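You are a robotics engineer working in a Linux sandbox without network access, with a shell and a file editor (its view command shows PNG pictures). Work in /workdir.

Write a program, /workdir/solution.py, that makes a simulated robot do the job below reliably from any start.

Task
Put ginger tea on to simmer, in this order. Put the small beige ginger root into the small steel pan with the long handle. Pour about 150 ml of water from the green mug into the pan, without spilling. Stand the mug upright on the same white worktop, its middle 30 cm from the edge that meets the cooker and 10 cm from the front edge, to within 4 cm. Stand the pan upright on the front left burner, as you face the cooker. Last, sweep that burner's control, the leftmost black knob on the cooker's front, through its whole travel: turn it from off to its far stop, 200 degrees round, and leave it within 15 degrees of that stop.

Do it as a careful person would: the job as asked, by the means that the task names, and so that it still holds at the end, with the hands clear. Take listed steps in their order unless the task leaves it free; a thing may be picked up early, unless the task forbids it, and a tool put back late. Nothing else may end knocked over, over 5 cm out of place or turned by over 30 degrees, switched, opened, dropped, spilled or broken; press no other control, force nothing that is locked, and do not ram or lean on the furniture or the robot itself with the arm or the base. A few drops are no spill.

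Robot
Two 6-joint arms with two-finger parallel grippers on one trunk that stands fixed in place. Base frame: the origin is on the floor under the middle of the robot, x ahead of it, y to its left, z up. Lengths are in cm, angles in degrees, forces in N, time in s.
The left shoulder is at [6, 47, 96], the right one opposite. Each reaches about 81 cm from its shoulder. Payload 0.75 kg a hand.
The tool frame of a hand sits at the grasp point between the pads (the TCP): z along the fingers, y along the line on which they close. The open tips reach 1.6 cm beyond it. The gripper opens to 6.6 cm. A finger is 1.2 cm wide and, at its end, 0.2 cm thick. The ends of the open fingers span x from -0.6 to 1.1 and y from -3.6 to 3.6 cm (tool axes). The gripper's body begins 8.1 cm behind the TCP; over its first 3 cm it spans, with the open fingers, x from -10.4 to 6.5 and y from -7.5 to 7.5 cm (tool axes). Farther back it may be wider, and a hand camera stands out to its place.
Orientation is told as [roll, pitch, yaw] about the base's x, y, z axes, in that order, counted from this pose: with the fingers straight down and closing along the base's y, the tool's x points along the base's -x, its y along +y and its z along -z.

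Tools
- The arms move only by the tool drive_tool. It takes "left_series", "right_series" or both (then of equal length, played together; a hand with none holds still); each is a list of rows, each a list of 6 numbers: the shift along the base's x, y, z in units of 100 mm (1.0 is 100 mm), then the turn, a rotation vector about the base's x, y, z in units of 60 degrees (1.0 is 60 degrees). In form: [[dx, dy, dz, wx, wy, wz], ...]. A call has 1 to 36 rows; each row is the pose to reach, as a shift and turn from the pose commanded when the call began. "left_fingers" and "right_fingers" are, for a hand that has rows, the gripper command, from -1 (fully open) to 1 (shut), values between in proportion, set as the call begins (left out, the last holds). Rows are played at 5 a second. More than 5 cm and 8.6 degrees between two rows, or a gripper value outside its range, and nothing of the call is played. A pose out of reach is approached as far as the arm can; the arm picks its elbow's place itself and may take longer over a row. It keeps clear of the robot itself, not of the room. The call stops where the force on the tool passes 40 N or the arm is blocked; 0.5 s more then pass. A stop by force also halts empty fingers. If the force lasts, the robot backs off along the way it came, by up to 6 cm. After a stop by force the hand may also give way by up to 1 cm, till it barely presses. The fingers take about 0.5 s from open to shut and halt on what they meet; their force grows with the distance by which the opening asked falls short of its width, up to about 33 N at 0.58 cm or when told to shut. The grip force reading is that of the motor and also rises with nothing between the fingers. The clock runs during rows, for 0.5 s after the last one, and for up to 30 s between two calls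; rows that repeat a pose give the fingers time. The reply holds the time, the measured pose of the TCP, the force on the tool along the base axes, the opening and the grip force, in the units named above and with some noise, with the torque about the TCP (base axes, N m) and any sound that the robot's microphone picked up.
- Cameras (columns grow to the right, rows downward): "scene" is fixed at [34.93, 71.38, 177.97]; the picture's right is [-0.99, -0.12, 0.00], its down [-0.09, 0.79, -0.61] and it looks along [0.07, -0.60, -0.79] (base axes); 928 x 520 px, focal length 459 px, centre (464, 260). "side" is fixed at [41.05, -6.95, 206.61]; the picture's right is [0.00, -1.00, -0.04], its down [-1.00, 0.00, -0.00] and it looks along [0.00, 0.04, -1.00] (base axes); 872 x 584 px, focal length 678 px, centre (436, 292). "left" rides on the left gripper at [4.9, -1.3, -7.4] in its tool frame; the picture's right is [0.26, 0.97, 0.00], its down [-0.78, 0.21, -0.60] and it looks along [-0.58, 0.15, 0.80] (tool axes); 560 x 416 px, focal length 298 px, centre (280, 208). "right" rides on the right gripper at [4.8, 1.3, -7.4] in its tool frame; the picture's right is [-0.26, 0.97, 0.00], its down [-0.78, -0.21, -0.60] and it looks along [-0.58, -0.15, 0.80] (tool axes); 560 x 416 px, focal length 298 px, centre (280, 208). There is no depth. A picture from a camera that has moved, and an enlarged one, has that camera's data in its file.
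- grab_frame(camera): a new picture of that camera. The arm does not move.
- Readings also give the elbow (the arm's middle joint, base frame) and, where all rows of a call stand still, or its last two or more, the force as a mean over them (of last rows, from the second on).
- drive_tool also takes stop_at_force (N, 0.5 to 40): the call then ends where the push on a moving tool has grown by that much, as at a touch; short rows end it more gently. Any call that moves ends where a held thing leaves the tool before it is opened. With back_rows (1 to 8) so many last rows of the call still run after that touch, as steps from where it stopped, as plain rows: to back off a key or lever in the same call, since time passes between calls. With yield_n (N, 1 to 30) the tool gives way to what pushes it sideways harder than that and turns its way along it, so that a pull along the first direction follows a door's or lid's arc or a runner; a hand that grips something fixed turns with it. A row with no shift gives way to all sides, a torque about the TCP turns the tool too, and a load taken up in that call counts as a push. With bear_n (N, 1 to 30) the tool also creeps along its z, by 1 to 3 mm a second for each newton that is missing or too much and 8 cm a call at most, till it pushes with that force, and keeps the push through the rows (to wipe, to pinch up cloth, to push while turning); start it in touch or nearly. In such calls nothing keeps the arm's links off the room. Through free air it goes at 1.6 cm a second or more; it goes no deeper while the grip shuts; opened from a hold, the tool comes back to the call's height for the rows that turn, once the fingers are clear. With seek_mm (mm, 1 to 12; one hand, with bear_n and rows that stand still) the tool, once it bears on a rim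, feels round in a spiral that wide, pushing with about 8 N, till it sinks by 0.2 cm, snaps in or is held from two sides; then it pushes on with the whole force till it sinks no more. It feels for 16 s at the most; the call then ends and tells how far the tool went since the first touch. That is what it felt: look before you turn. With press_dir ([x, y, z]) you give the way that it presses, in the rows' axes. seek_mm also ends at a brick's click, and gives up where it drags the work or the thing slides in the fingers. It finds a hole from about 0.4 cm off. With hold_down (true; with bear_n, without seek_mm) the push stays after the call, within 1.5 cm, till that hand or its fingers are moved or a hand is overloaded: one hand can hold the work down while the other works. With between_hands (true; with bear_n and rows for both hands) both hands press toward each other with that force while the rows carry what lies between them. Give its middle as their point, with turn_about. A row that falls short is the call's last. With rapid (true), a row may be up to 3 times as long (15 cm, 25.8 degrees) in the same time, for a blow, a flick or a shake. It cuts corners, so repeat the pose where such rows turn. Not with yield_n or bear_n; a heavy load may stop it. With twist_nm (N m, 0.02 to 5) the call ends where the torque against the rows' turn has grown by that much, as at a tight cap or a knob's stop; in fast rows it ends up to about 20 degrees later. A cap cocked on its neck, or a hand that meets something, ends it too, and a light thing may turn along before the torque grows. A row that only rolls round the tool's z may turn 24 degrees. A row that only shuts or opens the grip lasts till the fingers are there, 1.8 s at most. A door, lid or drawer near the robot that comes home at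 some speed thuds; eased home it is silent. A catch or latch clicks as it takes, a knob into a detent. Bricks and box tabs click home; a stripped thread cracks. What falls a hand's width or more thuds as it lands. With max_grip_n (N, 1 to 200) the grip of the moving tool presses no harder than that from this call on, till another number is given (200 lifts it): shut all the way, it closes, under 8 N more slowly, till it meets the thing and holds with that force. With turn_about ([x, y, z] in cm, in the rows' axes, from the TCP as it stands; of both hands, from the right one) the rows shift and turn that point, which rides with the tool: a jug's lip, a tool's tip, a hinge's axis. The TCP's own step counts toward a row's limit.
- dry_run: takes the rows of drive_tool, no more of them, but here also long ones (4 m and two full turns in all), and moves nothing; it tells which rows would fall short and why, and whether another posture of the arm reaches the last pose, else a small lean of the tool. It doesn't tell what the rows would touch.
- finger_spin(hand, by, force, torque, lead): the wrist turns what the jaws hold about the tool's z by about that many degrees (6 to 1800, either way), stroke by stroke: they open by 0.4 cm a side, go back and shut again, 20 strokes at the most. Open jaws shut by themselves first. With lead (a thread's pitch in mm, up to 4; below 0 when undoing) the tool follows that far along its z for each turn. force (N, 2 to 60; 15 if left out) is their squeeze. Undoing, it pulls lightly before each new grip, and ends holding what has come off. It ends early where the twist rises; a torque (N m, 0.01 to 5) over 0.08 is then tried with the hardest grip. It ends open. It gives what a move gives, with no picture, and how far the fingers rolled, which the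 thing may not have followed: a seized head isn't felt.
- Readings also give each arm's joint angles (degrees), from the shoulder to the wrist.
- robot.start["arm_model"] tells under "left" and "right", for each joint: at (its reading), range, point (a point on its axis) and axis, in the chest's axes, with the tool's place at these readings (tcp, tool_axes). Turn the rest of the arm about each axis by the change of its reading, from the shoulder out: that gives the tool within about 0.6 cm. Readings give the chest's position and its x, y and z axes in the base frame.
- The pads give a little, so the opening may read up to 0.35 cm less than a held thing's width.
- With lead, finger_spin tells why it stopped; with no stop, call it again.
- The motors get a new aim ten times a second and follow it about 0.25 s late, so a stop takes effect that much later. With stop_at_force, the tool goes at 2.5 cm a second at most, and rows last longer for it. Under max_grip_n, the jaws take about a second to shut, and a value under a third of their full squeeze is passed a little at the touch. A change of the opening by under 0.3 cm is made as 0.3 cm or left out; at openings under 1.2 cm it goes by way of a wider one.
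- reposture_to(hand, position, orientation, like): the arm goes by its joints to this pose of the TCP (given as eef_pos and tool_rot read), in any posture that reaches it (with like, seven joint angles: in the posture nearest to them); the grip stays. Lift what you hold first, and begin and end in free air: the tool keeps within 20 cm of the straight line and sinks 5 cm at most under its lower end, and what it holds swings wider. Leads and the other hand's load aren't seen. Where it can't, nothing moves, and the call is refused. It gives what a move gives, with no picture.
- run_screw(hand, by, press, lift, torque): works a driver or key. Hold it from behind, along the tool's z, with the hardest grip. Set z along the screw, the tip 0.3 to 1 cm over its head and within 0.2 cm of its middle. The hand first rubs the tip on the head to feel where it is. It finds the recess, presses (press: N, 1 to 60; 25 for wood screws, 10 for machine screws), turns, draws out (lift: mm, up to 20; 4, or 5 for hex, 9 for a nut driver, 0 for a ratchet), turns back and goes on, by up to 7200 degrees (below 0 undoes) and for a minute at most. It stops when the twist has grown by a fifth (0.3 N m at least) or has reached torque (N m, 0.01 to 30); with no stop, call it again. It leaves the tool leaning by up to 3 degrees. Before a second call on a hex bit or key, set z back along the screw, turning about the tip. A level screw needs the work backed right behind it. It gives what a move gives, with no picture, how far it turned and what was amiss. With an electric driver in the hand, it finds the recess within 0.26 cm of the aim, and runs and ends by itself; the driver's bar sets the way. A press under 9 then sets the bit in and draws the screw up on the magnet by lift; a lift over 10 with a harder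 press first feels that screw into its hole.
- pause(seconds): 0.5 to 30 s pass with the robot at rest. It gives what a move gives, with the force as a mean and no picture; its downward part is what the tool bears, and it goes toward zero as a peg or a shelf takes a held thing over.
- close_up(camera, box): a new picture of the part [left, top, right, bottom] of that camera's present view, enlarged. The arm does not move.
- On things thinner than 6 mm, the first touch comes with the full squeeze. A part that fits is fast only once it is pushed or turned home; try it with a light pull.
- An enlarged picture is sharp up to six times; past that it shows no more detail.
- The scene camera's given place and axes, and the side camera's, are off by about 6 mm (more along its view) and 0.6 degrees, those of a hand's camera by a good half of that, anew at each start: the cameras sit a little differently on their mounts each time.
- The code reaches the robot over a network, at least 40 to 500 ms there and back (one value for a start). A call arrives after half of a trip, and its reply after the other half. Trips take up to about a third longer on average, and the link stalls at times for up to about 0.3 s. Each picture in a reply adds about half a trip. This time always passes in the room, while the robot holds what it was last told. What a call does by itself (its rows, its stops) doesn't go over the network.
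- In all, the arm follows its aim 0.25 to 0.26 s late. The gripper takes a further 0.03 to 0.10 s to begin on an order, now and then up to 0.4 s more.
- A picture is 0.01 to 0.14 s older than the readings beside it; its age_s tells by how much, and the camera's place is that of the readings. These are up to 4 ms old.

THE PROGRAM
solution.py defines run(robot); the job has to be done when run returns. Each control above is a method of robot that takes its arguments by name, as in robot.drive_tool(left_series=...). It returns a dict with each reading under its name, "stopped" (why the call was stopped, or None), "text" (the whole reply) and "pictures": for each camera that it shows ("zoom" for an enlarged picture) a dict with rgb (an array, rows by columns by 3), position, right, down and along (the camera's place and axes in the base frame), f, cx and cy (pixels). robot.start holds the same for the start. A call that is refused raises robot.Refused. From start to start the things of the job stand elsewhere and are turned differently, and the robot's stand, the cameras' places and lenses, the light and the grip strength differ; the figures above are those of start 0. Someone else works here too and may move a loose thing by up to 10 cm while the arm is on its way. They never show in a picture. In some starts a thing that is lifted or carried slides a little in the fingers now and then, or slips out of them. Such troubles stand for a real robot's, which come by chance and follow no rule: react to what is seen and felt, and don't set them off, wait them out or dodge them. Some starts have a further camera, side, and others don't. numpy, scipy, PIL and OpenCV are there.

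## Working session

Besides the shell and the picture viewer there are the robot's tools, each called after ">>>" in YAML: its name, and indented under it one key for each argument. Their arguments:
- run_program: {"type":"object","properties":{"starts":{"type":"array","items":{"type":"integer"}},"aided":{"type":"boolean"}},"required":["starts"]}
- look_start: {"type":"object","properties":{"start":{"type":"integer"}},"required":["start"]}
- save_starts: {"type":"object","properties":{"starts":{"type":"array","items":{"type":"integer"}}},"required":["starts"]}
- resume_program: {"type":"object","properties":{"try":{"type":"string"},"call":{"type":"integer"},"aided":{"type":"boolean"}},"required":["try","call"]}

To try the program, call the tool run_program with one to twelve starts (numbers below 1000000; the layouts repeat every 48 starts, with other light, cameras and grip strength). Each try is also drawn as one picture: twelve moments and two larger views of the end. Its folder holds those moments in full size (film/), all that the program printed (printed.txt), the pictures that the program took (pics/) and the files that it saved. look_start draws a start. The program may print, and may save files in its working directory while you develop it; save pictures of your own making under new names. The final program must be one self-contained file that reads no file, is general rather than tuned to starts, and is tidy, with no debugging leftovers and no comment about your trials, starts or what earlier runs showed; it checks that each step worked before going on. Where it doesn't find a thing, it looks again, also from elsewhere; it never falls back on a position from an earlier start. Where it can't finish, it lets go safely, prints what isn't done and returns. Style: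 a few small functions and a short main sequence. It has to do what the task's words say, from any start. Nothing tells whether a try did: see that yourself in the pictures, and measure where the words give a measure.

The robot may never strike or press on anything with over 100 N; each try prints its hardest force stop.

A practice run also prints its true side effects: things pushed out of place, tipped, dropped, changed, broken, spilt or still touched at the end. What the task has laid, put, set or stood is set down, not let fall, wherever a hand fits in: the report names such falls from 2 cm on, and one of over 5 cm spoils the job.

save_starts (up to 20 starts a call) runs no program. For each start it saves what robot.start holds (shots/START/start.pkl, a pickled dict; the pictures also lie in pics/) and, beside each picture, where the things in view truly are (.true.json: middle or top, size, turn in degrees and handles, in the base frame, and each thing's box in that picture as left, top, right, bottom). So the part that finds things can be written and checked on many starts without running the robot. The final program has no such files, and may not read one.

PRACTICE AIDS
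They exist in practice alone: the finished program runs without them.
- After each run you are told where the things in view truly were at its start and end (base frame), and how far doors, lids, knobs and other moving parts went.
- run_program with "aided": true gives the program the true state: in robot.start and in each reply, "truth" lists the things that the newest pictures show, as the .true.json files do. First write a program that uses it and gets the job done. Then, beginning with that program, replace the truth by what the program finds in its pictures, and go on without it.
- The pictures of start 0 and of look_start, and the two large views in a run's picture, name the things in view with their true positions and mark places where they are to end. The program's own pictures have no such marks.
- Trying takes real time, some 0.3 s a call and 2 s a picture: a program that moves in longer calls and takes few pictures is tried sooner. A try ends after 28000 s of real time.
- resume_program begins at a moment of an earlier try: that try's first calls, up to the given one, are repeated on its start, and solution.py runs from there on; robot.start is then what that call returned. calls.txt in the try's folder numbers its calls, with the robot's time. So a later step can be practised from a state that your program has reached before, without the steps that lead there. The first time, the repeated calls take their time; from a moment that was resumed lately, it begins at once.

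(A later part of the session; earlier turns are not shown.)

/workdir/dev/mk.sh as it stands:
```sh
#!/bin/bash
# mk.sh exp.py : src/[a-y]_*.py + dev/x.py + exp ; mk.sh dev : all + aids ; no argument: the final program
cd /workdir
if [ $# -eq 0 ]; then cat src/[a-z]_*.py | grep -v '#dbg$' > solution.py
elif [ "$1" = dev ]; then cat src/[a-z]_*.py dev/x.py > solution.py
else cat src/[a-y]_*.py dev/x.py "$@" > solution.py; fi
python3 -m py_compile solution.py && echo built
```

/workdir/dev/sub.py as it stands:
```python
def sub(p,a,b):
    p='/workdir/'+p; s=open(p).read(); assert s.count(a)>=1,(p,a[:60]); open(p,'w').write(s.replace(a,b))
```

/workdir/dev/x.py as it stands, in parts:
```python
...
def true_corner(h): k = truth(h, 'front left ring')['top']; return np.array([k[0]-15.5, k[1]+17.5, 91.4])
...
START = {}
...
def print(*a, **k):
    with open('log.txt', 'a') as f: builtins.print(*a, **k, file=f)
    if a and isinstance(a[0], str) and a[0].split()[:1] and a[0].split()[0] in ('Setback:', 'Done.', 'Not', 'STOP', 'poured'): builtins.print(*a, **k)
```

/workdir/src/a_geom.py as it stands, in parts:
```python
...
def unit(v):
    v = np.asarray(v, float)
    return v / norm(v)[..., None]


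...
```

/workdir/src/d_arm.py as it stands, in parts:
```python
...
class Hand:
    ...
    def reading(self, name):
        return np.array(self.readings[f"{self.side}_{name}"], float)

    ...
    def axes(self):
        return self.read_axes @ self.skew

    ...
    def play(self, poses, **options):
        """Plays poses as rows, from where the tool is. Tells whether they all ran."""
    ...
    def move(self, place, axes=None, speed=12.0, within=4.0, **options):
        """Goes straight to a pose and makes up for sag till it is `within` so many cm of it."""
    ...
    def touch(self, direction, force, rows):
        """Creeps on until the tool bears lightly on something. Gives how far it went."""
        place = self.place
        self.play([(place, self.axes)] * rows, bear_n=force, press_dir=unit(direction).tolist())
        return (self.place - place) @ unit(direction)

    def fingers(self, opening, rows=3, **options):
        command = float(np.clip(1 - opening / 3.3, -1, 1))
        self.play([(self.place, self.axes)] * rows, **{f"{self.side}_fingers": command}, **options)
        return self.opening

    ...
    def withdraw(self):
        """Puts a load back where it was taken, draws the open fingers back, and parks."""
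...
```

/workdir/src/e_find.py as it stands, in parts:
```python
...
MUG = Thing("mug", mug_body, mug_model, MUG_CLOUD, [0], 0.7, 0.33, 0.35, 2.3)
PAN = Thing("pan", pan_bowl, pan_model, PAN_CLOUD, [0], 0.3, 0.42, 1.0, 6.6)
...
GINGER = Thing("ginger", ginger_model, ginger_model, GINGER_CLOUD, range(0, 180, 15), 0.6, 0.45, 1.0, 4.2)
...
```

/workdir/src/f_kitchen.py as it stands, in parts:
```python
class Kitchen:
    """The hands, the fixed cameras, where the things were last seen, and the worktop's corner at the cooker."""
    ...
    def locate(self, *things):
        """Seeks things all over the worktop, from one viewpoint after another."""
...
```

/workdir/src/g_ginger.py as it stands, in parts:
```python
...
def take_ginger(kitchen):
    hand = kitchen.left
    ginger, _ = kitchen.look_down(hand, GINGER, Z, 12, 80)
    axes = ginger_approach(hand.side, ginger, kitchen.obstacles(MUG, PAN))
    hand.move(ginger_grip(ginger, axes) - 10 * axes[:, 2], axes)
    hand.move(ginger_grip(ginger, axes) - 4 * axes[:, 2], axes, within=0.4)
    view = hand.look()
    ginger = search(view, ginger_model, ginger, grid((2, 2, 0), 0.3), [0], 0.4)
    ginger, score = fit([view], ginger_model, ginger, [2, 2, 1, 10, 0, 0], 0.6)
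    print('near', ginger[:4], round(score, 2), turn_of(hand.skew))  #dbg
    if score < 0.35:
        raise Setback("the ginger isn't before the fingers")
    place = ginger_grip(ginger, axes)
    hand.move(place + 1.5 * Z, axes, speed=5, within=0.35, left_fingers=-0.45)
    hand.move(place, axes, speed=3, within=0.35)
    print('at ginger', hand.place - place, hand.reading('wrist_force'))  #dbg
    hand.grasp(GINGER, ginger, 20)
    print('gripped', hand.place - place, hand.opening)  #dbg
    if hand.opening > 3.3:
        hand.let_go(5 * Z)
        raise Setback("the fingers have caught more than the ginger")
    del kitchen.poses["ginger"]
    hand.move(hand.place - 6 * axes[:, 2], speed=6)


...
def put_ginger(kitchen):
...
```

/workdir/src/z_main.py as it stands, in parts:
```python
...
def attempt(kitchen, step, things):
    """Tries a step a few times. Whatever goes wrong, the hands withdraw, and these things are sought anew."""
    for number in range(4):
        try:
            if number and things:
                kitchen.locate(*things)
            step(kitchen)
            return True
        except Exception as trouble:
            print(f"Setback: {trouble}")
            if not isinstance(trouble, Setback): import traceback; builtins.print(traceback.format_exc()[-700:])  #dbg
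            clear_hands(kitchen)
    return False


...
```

View /workdir/dev/a.png

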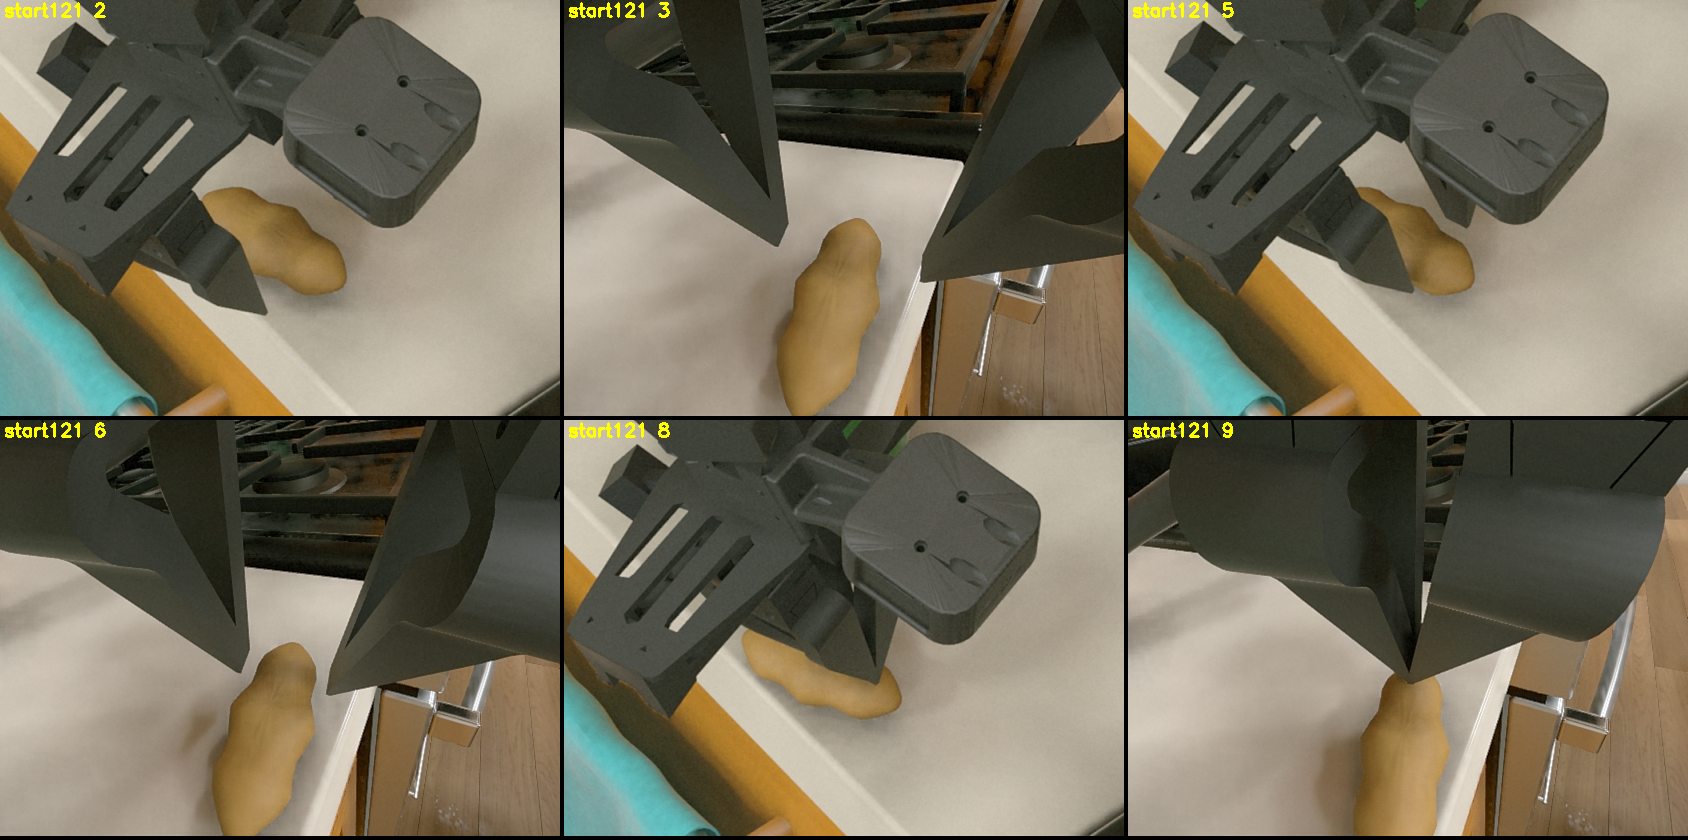

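```bash
cd /workdir/dev; cat > ed.py <<'EOF'
from sub import sub
sub('src/g_ginger.py', '''    hand.move(place, axes, speed=3, within=0.35)
    print('at ginger', hand.place - place, hand.reading('wrist_force'))  #dbg
''', '''    hand.move(place, axes, speed=3, within=0.5)
    print('at ginger', hand.place - place, hand.reading('wrist_force'), axes[2])  #dbg
    hand.fingers(3.4)
    hand.touch(-Z, 3, 3)
    print('touched', hand.place - place, hand.reading('wrist_force'))  #dbg
''')
sub('src/z_main.py', "for number in range(4):", "for number in range(6):")
sub('src/d_arm.py', '''        """Creeps on until the tool bears lightly on something. Gives how far it went."""
        place = self.place
        self.play([(place, self.axes)] * rows, bear_n=force, press_dir=unit(direction).tolist())
        return (self.place - place) @ unit(direction)
''', '''        """Goes on until the tool bears lightly on something."""
        self.play([(self.place, self.axes)] * rows, bear_n=force, press_dir=direction.tolist())
''')
EOF
python3 ed.py
cat > e29.py <<'EOF'

def run(robot):
    START.update(robot.start)
    K = Kitchen(robot); K.cameras = ['scene']
    K.corner = true_corner(K.left)
    K.locate(GINGER, MUG, PAN)
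    for k in range(4):
        try:
            put_ginger(K); break
        except Setback as e:
            print('Setback:', e); K.left.withdraw()
    builtins.print(*[l.strip() for l in open('log.txt') if l.split()[0] in ('at', 'touched', 'gripped', 'release')], sep=' | ')
EOF
cd ..; dev/mk.sh dev/e29.py
```

```text
built
```

>>> run_program:
  starts: [121,86,109,102,0,22,30,36]
  aided: true

```text
start 121: the program ran to its end; ended at 49 s after 33 calls; force stops 0; side effects: ginger root was let fall 3 cm into its place; picture: runs/060_start121/film.png
truly, at the start (base frame, cm): ginger root middle [43.6, 1.6, 92.4], turned -80.0 degrees; milk pan middle [61.9, 1.9, 96.3], turned -125.0 degrees; mug middle [48.4, 12.9, 96.1], turned 150.0 degrees; left worktop top [54.0, 23.0, 91.4], turned -90.0 degrees; front left ring top [56.5, -26.5, 94.6], turned -90.0 degrees; front left knob middle [36.8, -22.9, 85.3], turned to 0.0 degrees (shut 0.0, open 200.0); back left knob middle [36.8, -34.0, 85.3], turned to 0.0 degrees (shut 0.0, open 200.0); back right knob middle [36.8, -60.0, 85.3], turned to 0.0 degrees (shut 0.0, open 200.0); front right knob middle [36.8, -71.1, 85.3], turned to 0.0 degrees (shut 0.0, open 200.0); burner cap middle [56.5, -26.5, 92.7], turned -90.0 degrees; burner cap middle [56.5, -67.5, 92.7], turned -90.0 degrees
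truly, at the end (base frame, cm): ginger root middle [66.5, 6.7, 92.9], turned -39.0 degrees; milk pan middle [61.9, 1.9, 96.3], turned -125.0 degrees; mug middle [48.4, 12.9, 96.1], turned 150.0 degrees; left worktop top [54.0, 23.0, 91.4], turned -90.0 degrees; front left ring top [56.5, -26.5, 94.6], turned -90.0 degrees; front left knob middle [36.8, -22.9, 85.3], turned to 0.0 degrees (shut 0.0, open 200.0); apple middle [75.5, 15.2, 97.5], turned -104.0 degrees; orange middle [78.3, 22.4, 98.3], turned -51.0 degrees; orange middle [74.9, 29.8, 98.0], turned -54.0 degrees; orange middle [82.4, 12.7, 97.7], turned -91.0 degrees; tall glass vase middle [84.5, -0.2, 110.6], turned -90.0 degrees; back left knob middle [36.8, -34.0, 85.3], turned to 0.0 degrees (shut 0.0, open 200.0); back right knob middle [36.8, -60.0, 85.3], turned to 0.0 degrees (shut 0.0, open 200.0); pink gerbera middle [81.4, 3.8, 115.3], turned -90.0 degrees; pink gerbera middle [81.2, -1.4, 115.6], turned -90.0 degrees; orange middle [84.9, 24.9, 101.9], turned -66.0 degrees
truly, parts that move: front left knob turns from 0 (shut) to 200 (open) degrees: 0 at the start, 0 to 0 on the way, 0 at the end; back left knob turns from 0 (shut) to 200 (open) degrees: 0 at the start, 0 to 0 on the way, 0 at the end; back right knob turns from 0 (shut) to 200 (open) degrees: 0 at the start, 0 to 0 on the way, 0 at the end; front right knob turns from 0 (shut) to 200 (open) degrees: 0 at the start, 0 to 0 on the way, 0 at the end; utensil drawer slides from 0 (shut) to 400 (open) mm: 0 at the start, 0 to 0 on the way, 0 at the end
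at ginger [ 0.07 -0.04  0.15] [ 0.4 -0.3  3.5] [-0.17  0.21 -0.96] | touched [ 0.01 -0.02 -0.83] [ 11.  -13.   10.3] | gripped [ 0.   -0.05 -0.83] 2.46 | release [0.   0.   6.41] [-0.02 -0.02  0.36] dip 38

start 86: the program ran to its end; ended at 62 s after 35 calls; force stops 0; side effects: none; picture: runs/060_start86/film.png
truly, at the start (base frame, cm): ginger root middle [38.5, 11.1, 92.4], turned 111.0 degrees; milk pan middle [56.9, 16.9, 96.3], turned -125.0 degrees; mug middle [43.4, 27.9, 96.1], turned 150.0 degrees; left worktop top [49.0, 38.0, 91.4], turned -90.0 degrees; front left ring top [51.5, -11.5, 94.6], turned -90.0 degrees; front left knob middle [31.8, -7.9, 85.3], turned to 0.0 degrees (shut 0.0, open 200.0); back right knob middle [31.8, -45.0, 85.3], turned to 0.0 degrees (shut 0.0, open 200.0); front right knob middle [31.8, -56.1, 85.3], turned to 0.0 degrees (shut 0.0, open 200.0); burner cap middle [51.5, -52.5, 92.7], turned -90.0 degrees; right hob grate middle [63.2, -49.6, 92.7], turned -90.0 degrees; back left knob middle [31.8, -19.0, 85.3], turned to 0.0 degrees (shut 0.0, open 200.0)
truly, at the end (base frame, cm): ginger root middle [60.8, 23.4, 92.9], turned 160.0 degrees; milk pan middle [57.0, 16.9, 96.3], turned -124.0 degrees; mug middle [43.4, 27.9, 96.1], turned 150.0 degrees; left worktop top [49.0, 38.0, 91.4], turned -90.0 degrees; front left ring top [51.5, -11.5, 94.6], turned -90.0 degrees; front left knob middle [31.8, -7.9, 85.3], turned to 0.0 degrees (shut 0.0, open 200.0); apple middle [70.5, 30.2, 97.5], turned -104.0 degrees; pink gerbera middle [76.2, 13.6, 115.6], turned -90.0 degrees; orange middle [73.3, 37.4, 98.3], turned -51.0 degrees; pink gerbera middle [76.4, 18.8, 115.3], turned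 -90.0 degrees; tall glass vase middle [79.5, 14.8, 110.6], turned -90.0 degrees; orange middle [77.4, 27.7, 97.7], turned -91.0 degrees; back right knob middle [31.8, -45.0, 85.3], turned to 0.0 degrees (shut 0.0, open 200.0); orange middle [69.9, 44.8, 98.0], turned -54.0 degrees; front right knob middle [31.8, -56.1, 85.3], turned to 0.0 degrees (shut 0.0, open 200.0); burner cap middle [51.5, -52.5, 92.7], turned -90.0 degrees
truly, parts that move: front left knob turns from 0 (shut) to 200 (open) degrees: 0 at the start, 0 to 0 on the way, 0 at the end; back right knob turns from 0 (shut) to 200 (open) degrees: 0 at the start, 0 to 0 on the way, 0 at the end; front right knob turns from 0 (shut) to 200 (open) degrees: 0 at the start, 0 to 0 on the way, 0 at the end; back left knob turns from 0 (shut) to 200 (open) degrees: 0 at the start, 0 to 0 on the way, 0 at the end; utensil drawer slides from 0 (shut) to 400 (open) mm: 0 at the start, 0 to 0 on the way, 0 at the end
at ginger [ 0.07 -0.1  -0.07] [ 10.7 -13.1  13.3] [-0.17  0.   -0.98] | touched [ 0.02 -0.14 -0.05] [ 7.9 -7.2 16.7] | gripped [-0.04 -0.18 -0.05] 2.38 | release [0.   0.   3.03] [ 0.08  0.2  -0.33] dip 68

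start 109: the program ran to its end; ended at 60 s after 33 calls; force stops 0; side effects: none; picture: runs/060_start109/film.png
truly, at the start (base frame, cm): ginger root middle [32.7, 5.7, 92.4], turned -99.0 degrees; milk pan middle [51.9, 11.9, 96.3], turned -125.0 degrees; mug middle [38.4, 22.9, 96.1], turned 150.0 degrees; left worktop top [44.0, 33.0, 91.4], turned -90.0 degrees; front left ring top [46.5, -16.5, 94.6], turned -90.0 degrees; front left knob middle [26.8, -12.9, 85.3], turned to 0.0 degrees (shut 0.0, open 200.0); burner cap middle [46.5, -57.5, 92.7], turned -90.0 degrees; back right knob middle [26.8, -50.0, 85.3], turned to 0.0 degrees (shut 0.0, open 200.0); front right knob middle [26.8, -61.1, 85.3], turned to 0.0 degrees (shut 0.0, open 200.0); right hob grate middle [58.2, -54.6, 92.7], turned -90.0 degrees; back left knob middle [26.8, -24.0, 85.3], turned to 0.0 degrees (shut 0.0, open 200.0); burner cap middle [46.5, -16.5, 92.7], turned -90.0 degrees; left hob grate middle [58.2, -19.4, 92.7], turned -90.0 degrees; pink gerbera middle [71.2, 8.6, 115.6], turned -90.0 degrees
truly, at the end (base frame, cm): ginger root middle [56.6, 19.2, 92.9], turned -37.0 degrees; milk pan middle [51.4, 12.6, 96.3], turned -129.0 degrees; mug middle [38.4, 22.9, 96.1], turned 150.0 degrees; left worktop top [44.0, 33.0, 91.4], turned -90.0 degrees; front left ring top [46.5, -16.5, 94.6], turned -90.0 degrees; front left knob middle [26.8, -12.9, 85.3], turned to 0.0 degrees (shut 0.0, open 200.0); apple middle [65.5, 25.2, 97.5], turned -104.0 degrees; orange middle [68.3, 32.4, 98.3], turned -51.0 degrees; orange middle [72.4, 22.7, 97.7], turned -91.0 degrees; tall glass vase middle [74.5, 9.8, 110.6], turned -90.0 degrees; pink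 gerbera middle [71.4, 13.8, 115.3], turned -90.0 degrees; pink gerbera middle [71.2, 8.6, 115.6], turned -90.0 degrees; orange middle [64.9, 39.8, 98.0], turned -54.0 degrees; burner cap middle [46.5, -57.5, 92.7], turned -90.0 degrees; back right knob middle [26.8, -50.0, 85.3], turned to 0.0 degrees (shut 0.0, open 200.0); orange middle [74.9, 34.9, 101.9], turned -66.0 degrees
truly, parts that move: front left knob turns from 0 (shut) to 200 (open) degrees: 0 at the start, 0 to 0 on the way, 0 at the end; back right knob turns from 0 (shut) to 200 (open) degrees: 0 at the start, 0 to 0 on the way, 0 at the end; front right knob turns from 0 (shut) to 200 (open) degrees: 0 at the start, 0 to 0 on the way, 0 at the end; back left knob turns from 0 (shut) to 200 (open) degrees: 0 at the start, 0 to 0 on the way, 0 at the end; utensil drawer slides from 0 (shut) to 400 (open) mm: 0 at the start, 0 to 0 on the way, 0 at the end
at ginger [-0.05 -0.11  0.01] [ 1.3 -1.8  6. ] [-0.17  0.   -0.98] | touched [-0.09 -0.16 -0.61] [ 2.9 -1.6  5.7] | gripped [-0.07 -0.2  -0.72] 2.48 | release [0.  0.  2.4] [ 0.03 -0.03  0.65] dip 68

start 102: the program ran to its end; ended at 56 s after 33 calls; force stops 0; side effects: none; picture: runs/060_start102/film.png
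truly, at the start (base frame, cm): ginger root middle [34.6, -10.2, 92.4], turned 92.0 degrees; milk pan middle [51.9, -8.1, 96.3], turned -125.0 degrees; mug middle [38.4, 2.9, 96.1], turned 150.0 degrees; left worktop top [44.0, 13.0, 91.4], turned -90.0 degrees; front left ring top [46.5, -36.5, 94.6], turned -90.0 degrees; front left knob middle [26.8, -32.9, 85.3], turned to 0.0 degrees (shut 0.0, open 200.0); burner cap middle [46.5, -36.5, 92.7], turned -90.0 degrees; pink gerbera middle [71.2, -11.4, 115.6], turned -90.0 degrees; back left knob middle [26.8, -44.0, 85.3], turned to 0.0 degrees (shut 0.0, open 200.0)
truly, at the end (base frame, cm): ginger root middle [55.0, -1.9, 92.9], turned 130.0 degrees; milk pan middle [51.3, -7.9, 96.3], turned -127.0 degrees; mug middle [38.4, 2.9, 96.1], turned 150.0 degrees; left worktop top [44.0, 13.0, 91.4], turned -90.0 degrees; front left ring top [46.5, -36.5, 94.6], turned -90.0 degrees; front left knob middle [26.8, -32.9, 85.3], turned to 0.0 degrees (shut 0.0, open 200.0); apple middle [65.5, 5.2, 97.5], turned -104.0 degrees; orange middle [68.3, 12.4, 98.3], turned -51.0 degrees; orange middle [64.9, 19.8, 98.0], turned -54.0 degrees; orange middle [72.4, 2.7, 97.7], turned -91.0 degrees; back left knob middle [26.8, -44.0, 85.3], turned to 0.0 degrees (shut 0.0, open 200.0); burner cap middle [46.5, -36.5, 92.7], turned -90.0 degrees; orange middle [74.9, 14.9, 101.9], turned -66.0 degrees; mandarin middle [73.6, 10.6, 94.4], turned -99.0 degrees; tall glass vase middle [74.5, -10.2, 110.6], turned -90.0 degrees; pink gerbera middle [71.4, -6.2, 115.3], turned -90.0 degrees
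truly, parts that move: front left knob turns from 0 (shut) to 200 (open) degrees: 0 at the start, 0 to 0 on the way, 0 at the end; back left knob turns from 0 (shut) to 200 (open) degrees: 0 at the start, 0 to 0 on the way, 0 at the end; back right knob turns from 0 (shut) to 200 (open) degrees: 0 at the start, 0 to 0 on the way, 0 at the end; utensil drawer slides from 0 (shut) to 400 (open) mm: 0 at the start, 0 to 0 on the way, 0 at the end
at ginger [ 0.06 -0.19  0.24] [ 0.  -0.2  3.7] [-0.4   0.21 -0.89] | touched [ 0.13 -0.2  -0.5 ] [  5.3 -11.7  11. ] | gripped [ 0.04 -0.27 -0.58] 2.46 | release [0.   0.   4.88] [ 0.06 -0.07  0.27] dip 48

start 0: the program ran to its end; ended at 57 s after 32 calls; force stops 0; side effects: ginger root was let fall 3 cm into its place; picture: runs/060_start0/film.png
truly, at the start (base frame, cm): ginger root middle [43.6, 0.8, 92.4], turned -80.0 degrees; milk pan middle [61.9, 1.9, 96.3], turned -125.0 degrees; mug middle [48.4, 12.9, 96.1], turned 150.0 degrees; left worktop top [54.0, 23.0, 91.4], turned -90.0 degrees; front left ring top [56.5, -26.5, 94.6], turned -90.0 degrees; front left knob middle [36.8, -22.9, 85.3], turned to 0.0 degrees (shut 0.0, open 200.0); back right knob middle [36.8, -60.0, 85.3], turned to 0.0 degrees (shut 0.0, open 200.0); back left knob middle [36.8, -34.0, 85.3], turned to 0.0 degrees (shut 0.0, open 200.0); front right knob middle [36.8, -71.1, 85.3], turned to 0.0 degrees (shut 0.0, open 200.0); burner cap middle [56.5, -67.5, 92.7], turned -90.0 degrees; burner cap middle [56.5, -26.5, 92.7], turned -90.0 degrees
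truly, at the end (base frame, cm): ginger root middle [66.5, 6.7, 92.9], turned -48.0 degrees; milk pan middle [61.6, 1.9, 96.3], turned -127.0 degrees; mug middle [48.4, 12.9, 96.1], turned 150.0 degrees; left worktop top [54.0, 23.0, 91.4], turned -90.0 degrees; front left ring top [56.5, -26.5, 94.6], turned -90.0 degrees; front left knob middle [36.8, -22.9, 85.3], turned to 0.0 degrees (shut 0.0, open 200.0); apple middle [75.5, 15.2, 97.5], turned -104.0 degrees; orange middle [78.3, 22.4, 98.3], turned -51.0 degrees; orange middle [74.9, 29.8, 98.0], turned -54.0 degrees; orange middle [82.4, 12.7, 97.7], turned -91.0 degrees; tall glass vase middle [84.5, -0.2, 110.6], turned -90.0 degrees; back right knob middle [36.8, -60.0, 85.3], turned to 0.0 degrees (shut 0.0, open 200.0); back left knob middle [36.8, -34.0, 85.3], turned to 0.0 degrees (shut 0.0, open 200.0); pink gerbera middle [81.4, 3.8, 115.3], turned -90.0 degrees; pink gerbera middle [81.2, -1.4, 115.6], turned -90.0 degrees; orange middle [84.9, 24.9, 101.9], turned -66.0 degrees
truly, parts that move: front left knob turns from 0 (shut) to 200 (open) degrees: 0 at the start, 0 to 0 on the way, 0 at the end; back right knob turns from 0 (shut) to 200 (open) degrees: 0 at the start, 0 to 0 on the way, 0 at the end; back left knob turns from 0 (shut) to 200 (open) degrees: 0 at the start, 0 to 0 on the way, 0 at the end; front right knob turns from 0 (shut) to 200 (open) degrees: 0 at the start, 0 to 0 on the way, 0 at the end; utensil drawer slides from 0 (shut) to 400 (open) mm: 0 at the start, 0 to 0 on the way, 0 at the end
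at ginger [-0.01  0.11 -0.45] [-6.1  5.6 -8.6] [-0.29  0.   -0.96] | touched [ 0.17  0.05 -0.64] [ 16.7 -19.    3.7] | gripped [ 0.08  0.06 -0.64] 2.55 | release [0.  0.  6.1] [ 0.01 -0.13  0.54] dip 40

start 22: the program ran to its end; ended at 49 s after 32 calls; force stops 0; side effects: ginger root was let fall 4 cm into its place; picture: runs/060_start22/film.png
truly, at the start (base frame, cm): ginger root middle [43.7, 1.2, 92.4], turned -77.0 degrees; milk pan middle [61.9, 1.9, 96.3], turned -125.0 degrees; mug middle [48.4, 12.9, 96.1], turned 150.0 degrees; left worktop top [54.0, 23.0, 91.4], turned -90.0 degrees; front left ring top [56.5, -26.5, 94.6], turned -90.0 degrees; front left knob middle [36.8, -22.9, 85.3], turned to 0.0 degrees (shut 0.0, open 200.0); back right knob middle [36.8, -60.0, 85.3], turned to 0.0 degrees (shut 0.0, open 200.0); back left knob middle [36.8, -34.0, 85.3], turned to 0.0 degrees (shut 0.0, open 200.0); front right knob middle [36.8, -71.1, 85.3], turned to 0.0 degrees (shut 0.0, open 200.0); burner cap middle [56.5, -67.5, 92.7], turned -90.0 degrees; burner cap middle [56.5, -26.5, 92.7], turned -90.0 degrees
truly, at the end (base frame, cm): ginger root middle [66.9, 7.0, 92.9], turned -38.0 degrees; milk pan middle [61.9, 1.9, 96.3], turned -125.0 degrees; mug middle [48.4, 12.9, 96.1], turned 150.0 degrees; left worktop top [54.0, 23.0, 91.4], turned -90.0 degrees; front left ring top [56.5, -26.5, 94.6], turned -90.0 degrees; front left knob middle [36.8, -22.9, 85.3], turned to 0.0 degrees (shut 0.0, open 200.0); apple middle [75.5, 15.2, 97.5], turned -104.0 degrees; orange middle [78.3, 22.4, 98.3], turned -51.0 degrees; orange middle [74.9, 29.8, 98.0], turned -54.0 degrees; orange middle [82.4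, 12.7, 97.7], turned -91.0 degrees; tall glass vase middle [84.5, -0.2, 110.6], turned -90.0 degrees; back right knob middle [36.8, -60.0, 85.3], turned to 0.0 degrees (shut 0.0, open 200.0); back left knob middle [36.8, -34.0, 85.3], turned to 0.0 degrees (shut 0.0, open 200.0); pink gerbera middle [81.4, 3.8, 115.3], turned -90.0 degrees; orange middle [84.9, 24.9, 101.9], turned -66.0 degrees; pink gerbera middle [81.2, -1.4, 115.6], turned -90.0 degrees
truly, parts that move: front left knob turns from 0 (shut) to 200 (open) degrees: 0 at the start, 0 to 0 on the way, 0 at the end; back right knob turns from 0 (shut) to 200 (open) degrees: 0 at the start, 0 to 0 on the way, 0 at the end; back left knob turns from 0 (shut) to 200 (open) degrees: 0 at the start, 0 to 0 on the way, 0 at the end; front right knob turns from 0 (shut) to 200 (open) degrees: 0 at the start, 0 to 0 on the way, 0 at the end; utensil drawer slides from 0 (shut) to 400 (open) mm: 0 at the start, 0 to 0 on the way, 0 at the end
at ginger [-0.02 -0.05 -0.31] [ 6.8 -8.7  7.2] [-0.17  0.21 -0.96] | touched [ 0.01 -0.03 -1.03] [ 15.8 -21.4  15.4] | gripped [ 0.01 -0.1  -1.12] 2.49 | release [0.   0.   6.25] [-0.01 -0.15  0.9 ] dip 39

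start 30: the program ran to its end; ended at 56 s after 36 calls; force stops 0; side effects: ginger root was let fall 3 cm into its place; picture: runs/060_start30/film.png
truly, at the start (base frame, cm): ginger root middle [44.2, -2.8, 92.4], turned -79.0 degrees; milk pan middle [61.9, 1.9, 96.3], turned -125.0 degrees; mug middle [48.4, 12.9, 96.1], turned 150.0 degrees; left worktop top [54.0, 23.0, 91.4], turned -90.0 degrees; front left ring top [56.5, -26.5, 94.6], turned -90.0 degrees; front left knob middle [36.8, -22.9, 85.3], turned to 0.0 degrees (shut 0.0, open 200.0); back left knob middle [36.8, -34.0, 85.3], turned to 0.0 degrees (shut 0.0, open 200.0); back right knob middle [36.8, -60.0, 85.3], turned to 0.0 degrees (shut 0.0, open 200.0); front right knob middle [36.8, -71.1, 85.3], turned to 0.0 degrees (shut 0.0, open 200.0); burner cap middle [56.5, -26.5, 92.7], turned -90.0 degrees; burner cap middle [56.5, -67.5, 92.7], turned -90.0 degrees
truly, at the end (base frame, cm): ginger root middle [66.9, 7.5, 92.9], turned -40.0 degrees; milk pan middle [61.9, 1.9, 96.3], turned -125.0 degrees; mug middle [48.4, 12.9, 96.1], turned 150.0 degrees; left worktop top [54.0, 23.0, 91.4], turned -90.0 degrees; front left ring top [56.5, -26.5, 94.6], turned -90.0 degrees; front left knob middle [36.8, -22.9, 85.3], turned to 0.0 degrees (shut 0.0, open 200.0); apple middle [75.5, 15.2, 97.5], turned -104.0 degrees; orange middle [78.3, 22.4, 98.3], turned -51.0 degrees; orange middle [74.9, 29.8, 98.0], turned -54.0 degrees; orange middle [82.4, 12.7, 97.7], turned -91.0 degrees; back right knob middle [36.8, -60.0, 85.3], turned to 0.0 degrees (shut 0.0, open 200.0); back left knob middle [36.8, -34.0, 85.3], turned to 0.0 degrees (shut 0.0, open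 200.0); tall glass vase middle [84.5, -0.2, 110.6], turned -90.0 degrees; orange middle [84.9, 24.9, 101.9], turned -66.0 degrees; mandarin middle [83.6, 20.6, 94.4], turned -99.0 degrees; pink gerbera middle [81.4, 3.8, 115.3], turned -90.0 degrees
truly, parts that move: front left knob turns from 0 (shut) to 200 (open) degrees: 0 at the start, 0 to 0 on the way, 0 at the end; back left knob turns from 0 (shut) to 200 (open) degrees: 0 at the start, 0 to 0 on the way, 0 at the end; back right knob turns from 0 (shut) to 200 (open) degrees: 0 at the start, 0 to 0 on the way, 0 at the end; front right knob turns from 0 (shut) to 200 (open) degrees: 0 at the start, 0 to 0 on the way, 0 at the end; utensil drawer slides from 0 (shut) to 400 (open) mm: 0 at the start, 0 to 0 on the way, 0 at the end
at ginger [ 0.04  0.25 -0.31] [ 10.  -10.8   1.1] [-0.52  0.   -0.86] | touched [ 0.25  0.21 -0.56] [ 12.6 -14.9   4.3] | gripped [ 0.19  0.17 -0.6 ] 2.53 | release [0.   0.   6.56] [0.33 0.1  0.77] dip 37

start 36: the program ran to its end; ended at 60 s after 38 calls; force stops 0; side effects: none; picture: runs/060_start36/film.png
truly, at the start (base frame, cm): ginger root middle [43.8, -1.8, 92.4], turned -97.0 degrees; milk pan middle [61.9, 1.9, 96.3], turned -125.0 degrees; mug middle [48.4, 12.9, 96.1], turned 150.0 degrees; left worktop top [54.0, 23.0, 91.4], turned -90.0 degrees; front left ring top [56.5, -26.5, 94.6], turned -90.0 degrees; front left knob middle [36.8, -22.9, 85.3], turned to 0.0 degrees (shut 0.0, open 200.0); back left knob middle [36.8, -34.0, 85.3], turned to 0.0 degrees (shut 0.0, open 200.0); back right knob middle [36.8, -60.0, 85.3], turned to 0.0 degrees (shut 0.0, open 200.0); front right knob middle [36.8, -71.1, 85.3], turned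 to 0.0 degrees (shut 0.0, open 200.0); burner cap middle [56.5, -26.5, 92.7], turned -90.0 degrees; burner cap middle [56.5, -67.5, 92.7], turned -90.0 degrees
truly, at the end (base frame, cm): ginger root middle [66.6, 8.7, 93.0], turned -35.0 degrees; milk pan middle [61.6, 2.0, 96.3], turned -125.0 degrees; mug middle [48.4, 12.9, 96.1], turned 150.0 degrees; left worktop top [54.0, 23.0, 91.4], turned -90.0 degrees; front left ring top [56.5, -26.5, 94.6], turned -90.0 degrees; front left knob middle [36.8, -22.9, 85.3], turned to 0.0 degrees (shut 0.0, open 200.0); apple middle [75.5, 15.2, 97.5], turned -104.0 degrees; orange middle [78.3, 22.4, 98.3], turned -51.0 degrees; orange middle [74.9, 29.8, 98.0], turned -54.0 degrees; orange middle [82.4, 12.7, 97.7], turned -91.0 degrees; back right knob middle [36.8, -60.0, 85.3], turned to 0.0 degrees (shut 0.0, open 200.0); back left knob middle [36.8, -34.0, 85.3], turned to 0.0 degrees (shut 0.0, open 200.0); pink gerbera middle [81.4, 3.8, 115.3], turned -90.0 degrees; pink gerbera middle [81.2, -1.4, 115.6], turned -90.0 degrees; tall glass vase middle [84.5, -0.2, 110.6], turned -90.0 degrees; orange middle [84.9, 24.9, 101.9], turned -66.0 degrees
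truly, parts that move: front left knob turns from 0 (shut) to 200 (open) degrees: 0 at the start, 0 to 0 on the way, 0 at the end; back left knob turns from 0 (shut) to 200 (open) degrees: 0 at the start, 0 to 0 on the way, 0 at the end; back right knob turns from 0 (shut) to 200 (open) degrees: 0 at the start, 0 to 0 on the way, 0 at the end; front right knob turns from 0 (shut) to 200 (open) degrees: 0 at the start, 0 to 0 on the way, 0 at the end; utensil drawer slides from 0 (shut) to 400 (open) mm: 0 at the start, 0 to 0 on the way, 0 at the end
at ginger [ 0.08 -0.04 -0.25] [-4.   4.3 -5.8] [-0.41  0.   -0.91] | touched [ 0.15 -0.15 -0.53] [ 19.4 -20.4   4.1] | gripped [ 0.15 -0.14 -0.55] 2.58 | release [0.   0.   5.48] [ 0.1  -0.09  0.6 ] dip 44
```

```bash
cd /workdir; cat dev/mk.sh; wc -l src/*.py
```

```text
#!/bin/bash
# mk.sh exp.py : src/[a-y]_*.py + dev/x.py + exp ; mk.sh dev : all + aids ; no argument: the final program
cd /workdir
if [ $# -eq 0 ]; then cat src/[a-z]_*.py | grep -v '#dbg$' > solution.py
elif [ "$1" = dev ]; then cat src/[a-z]_*.py dev/x.py > solution.py
else cat src/[a-y]_*.py dev/x.py "$@" > solution.py; fi
python3 -m py_compile solution.py && echo built
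   85 src/a_geom.py
  251 src/b_view.py
  143 src/c_models.py
  270 src/d_arm.py
   34 src/e_find.py
   98 src/f_kitchen.py
   93 src/g_ginger.py
  174 src/h_mug.py
  116 src/i_pan.py
   63 src/k_knob.py
   41 src/z_main.py
 1368 total
```

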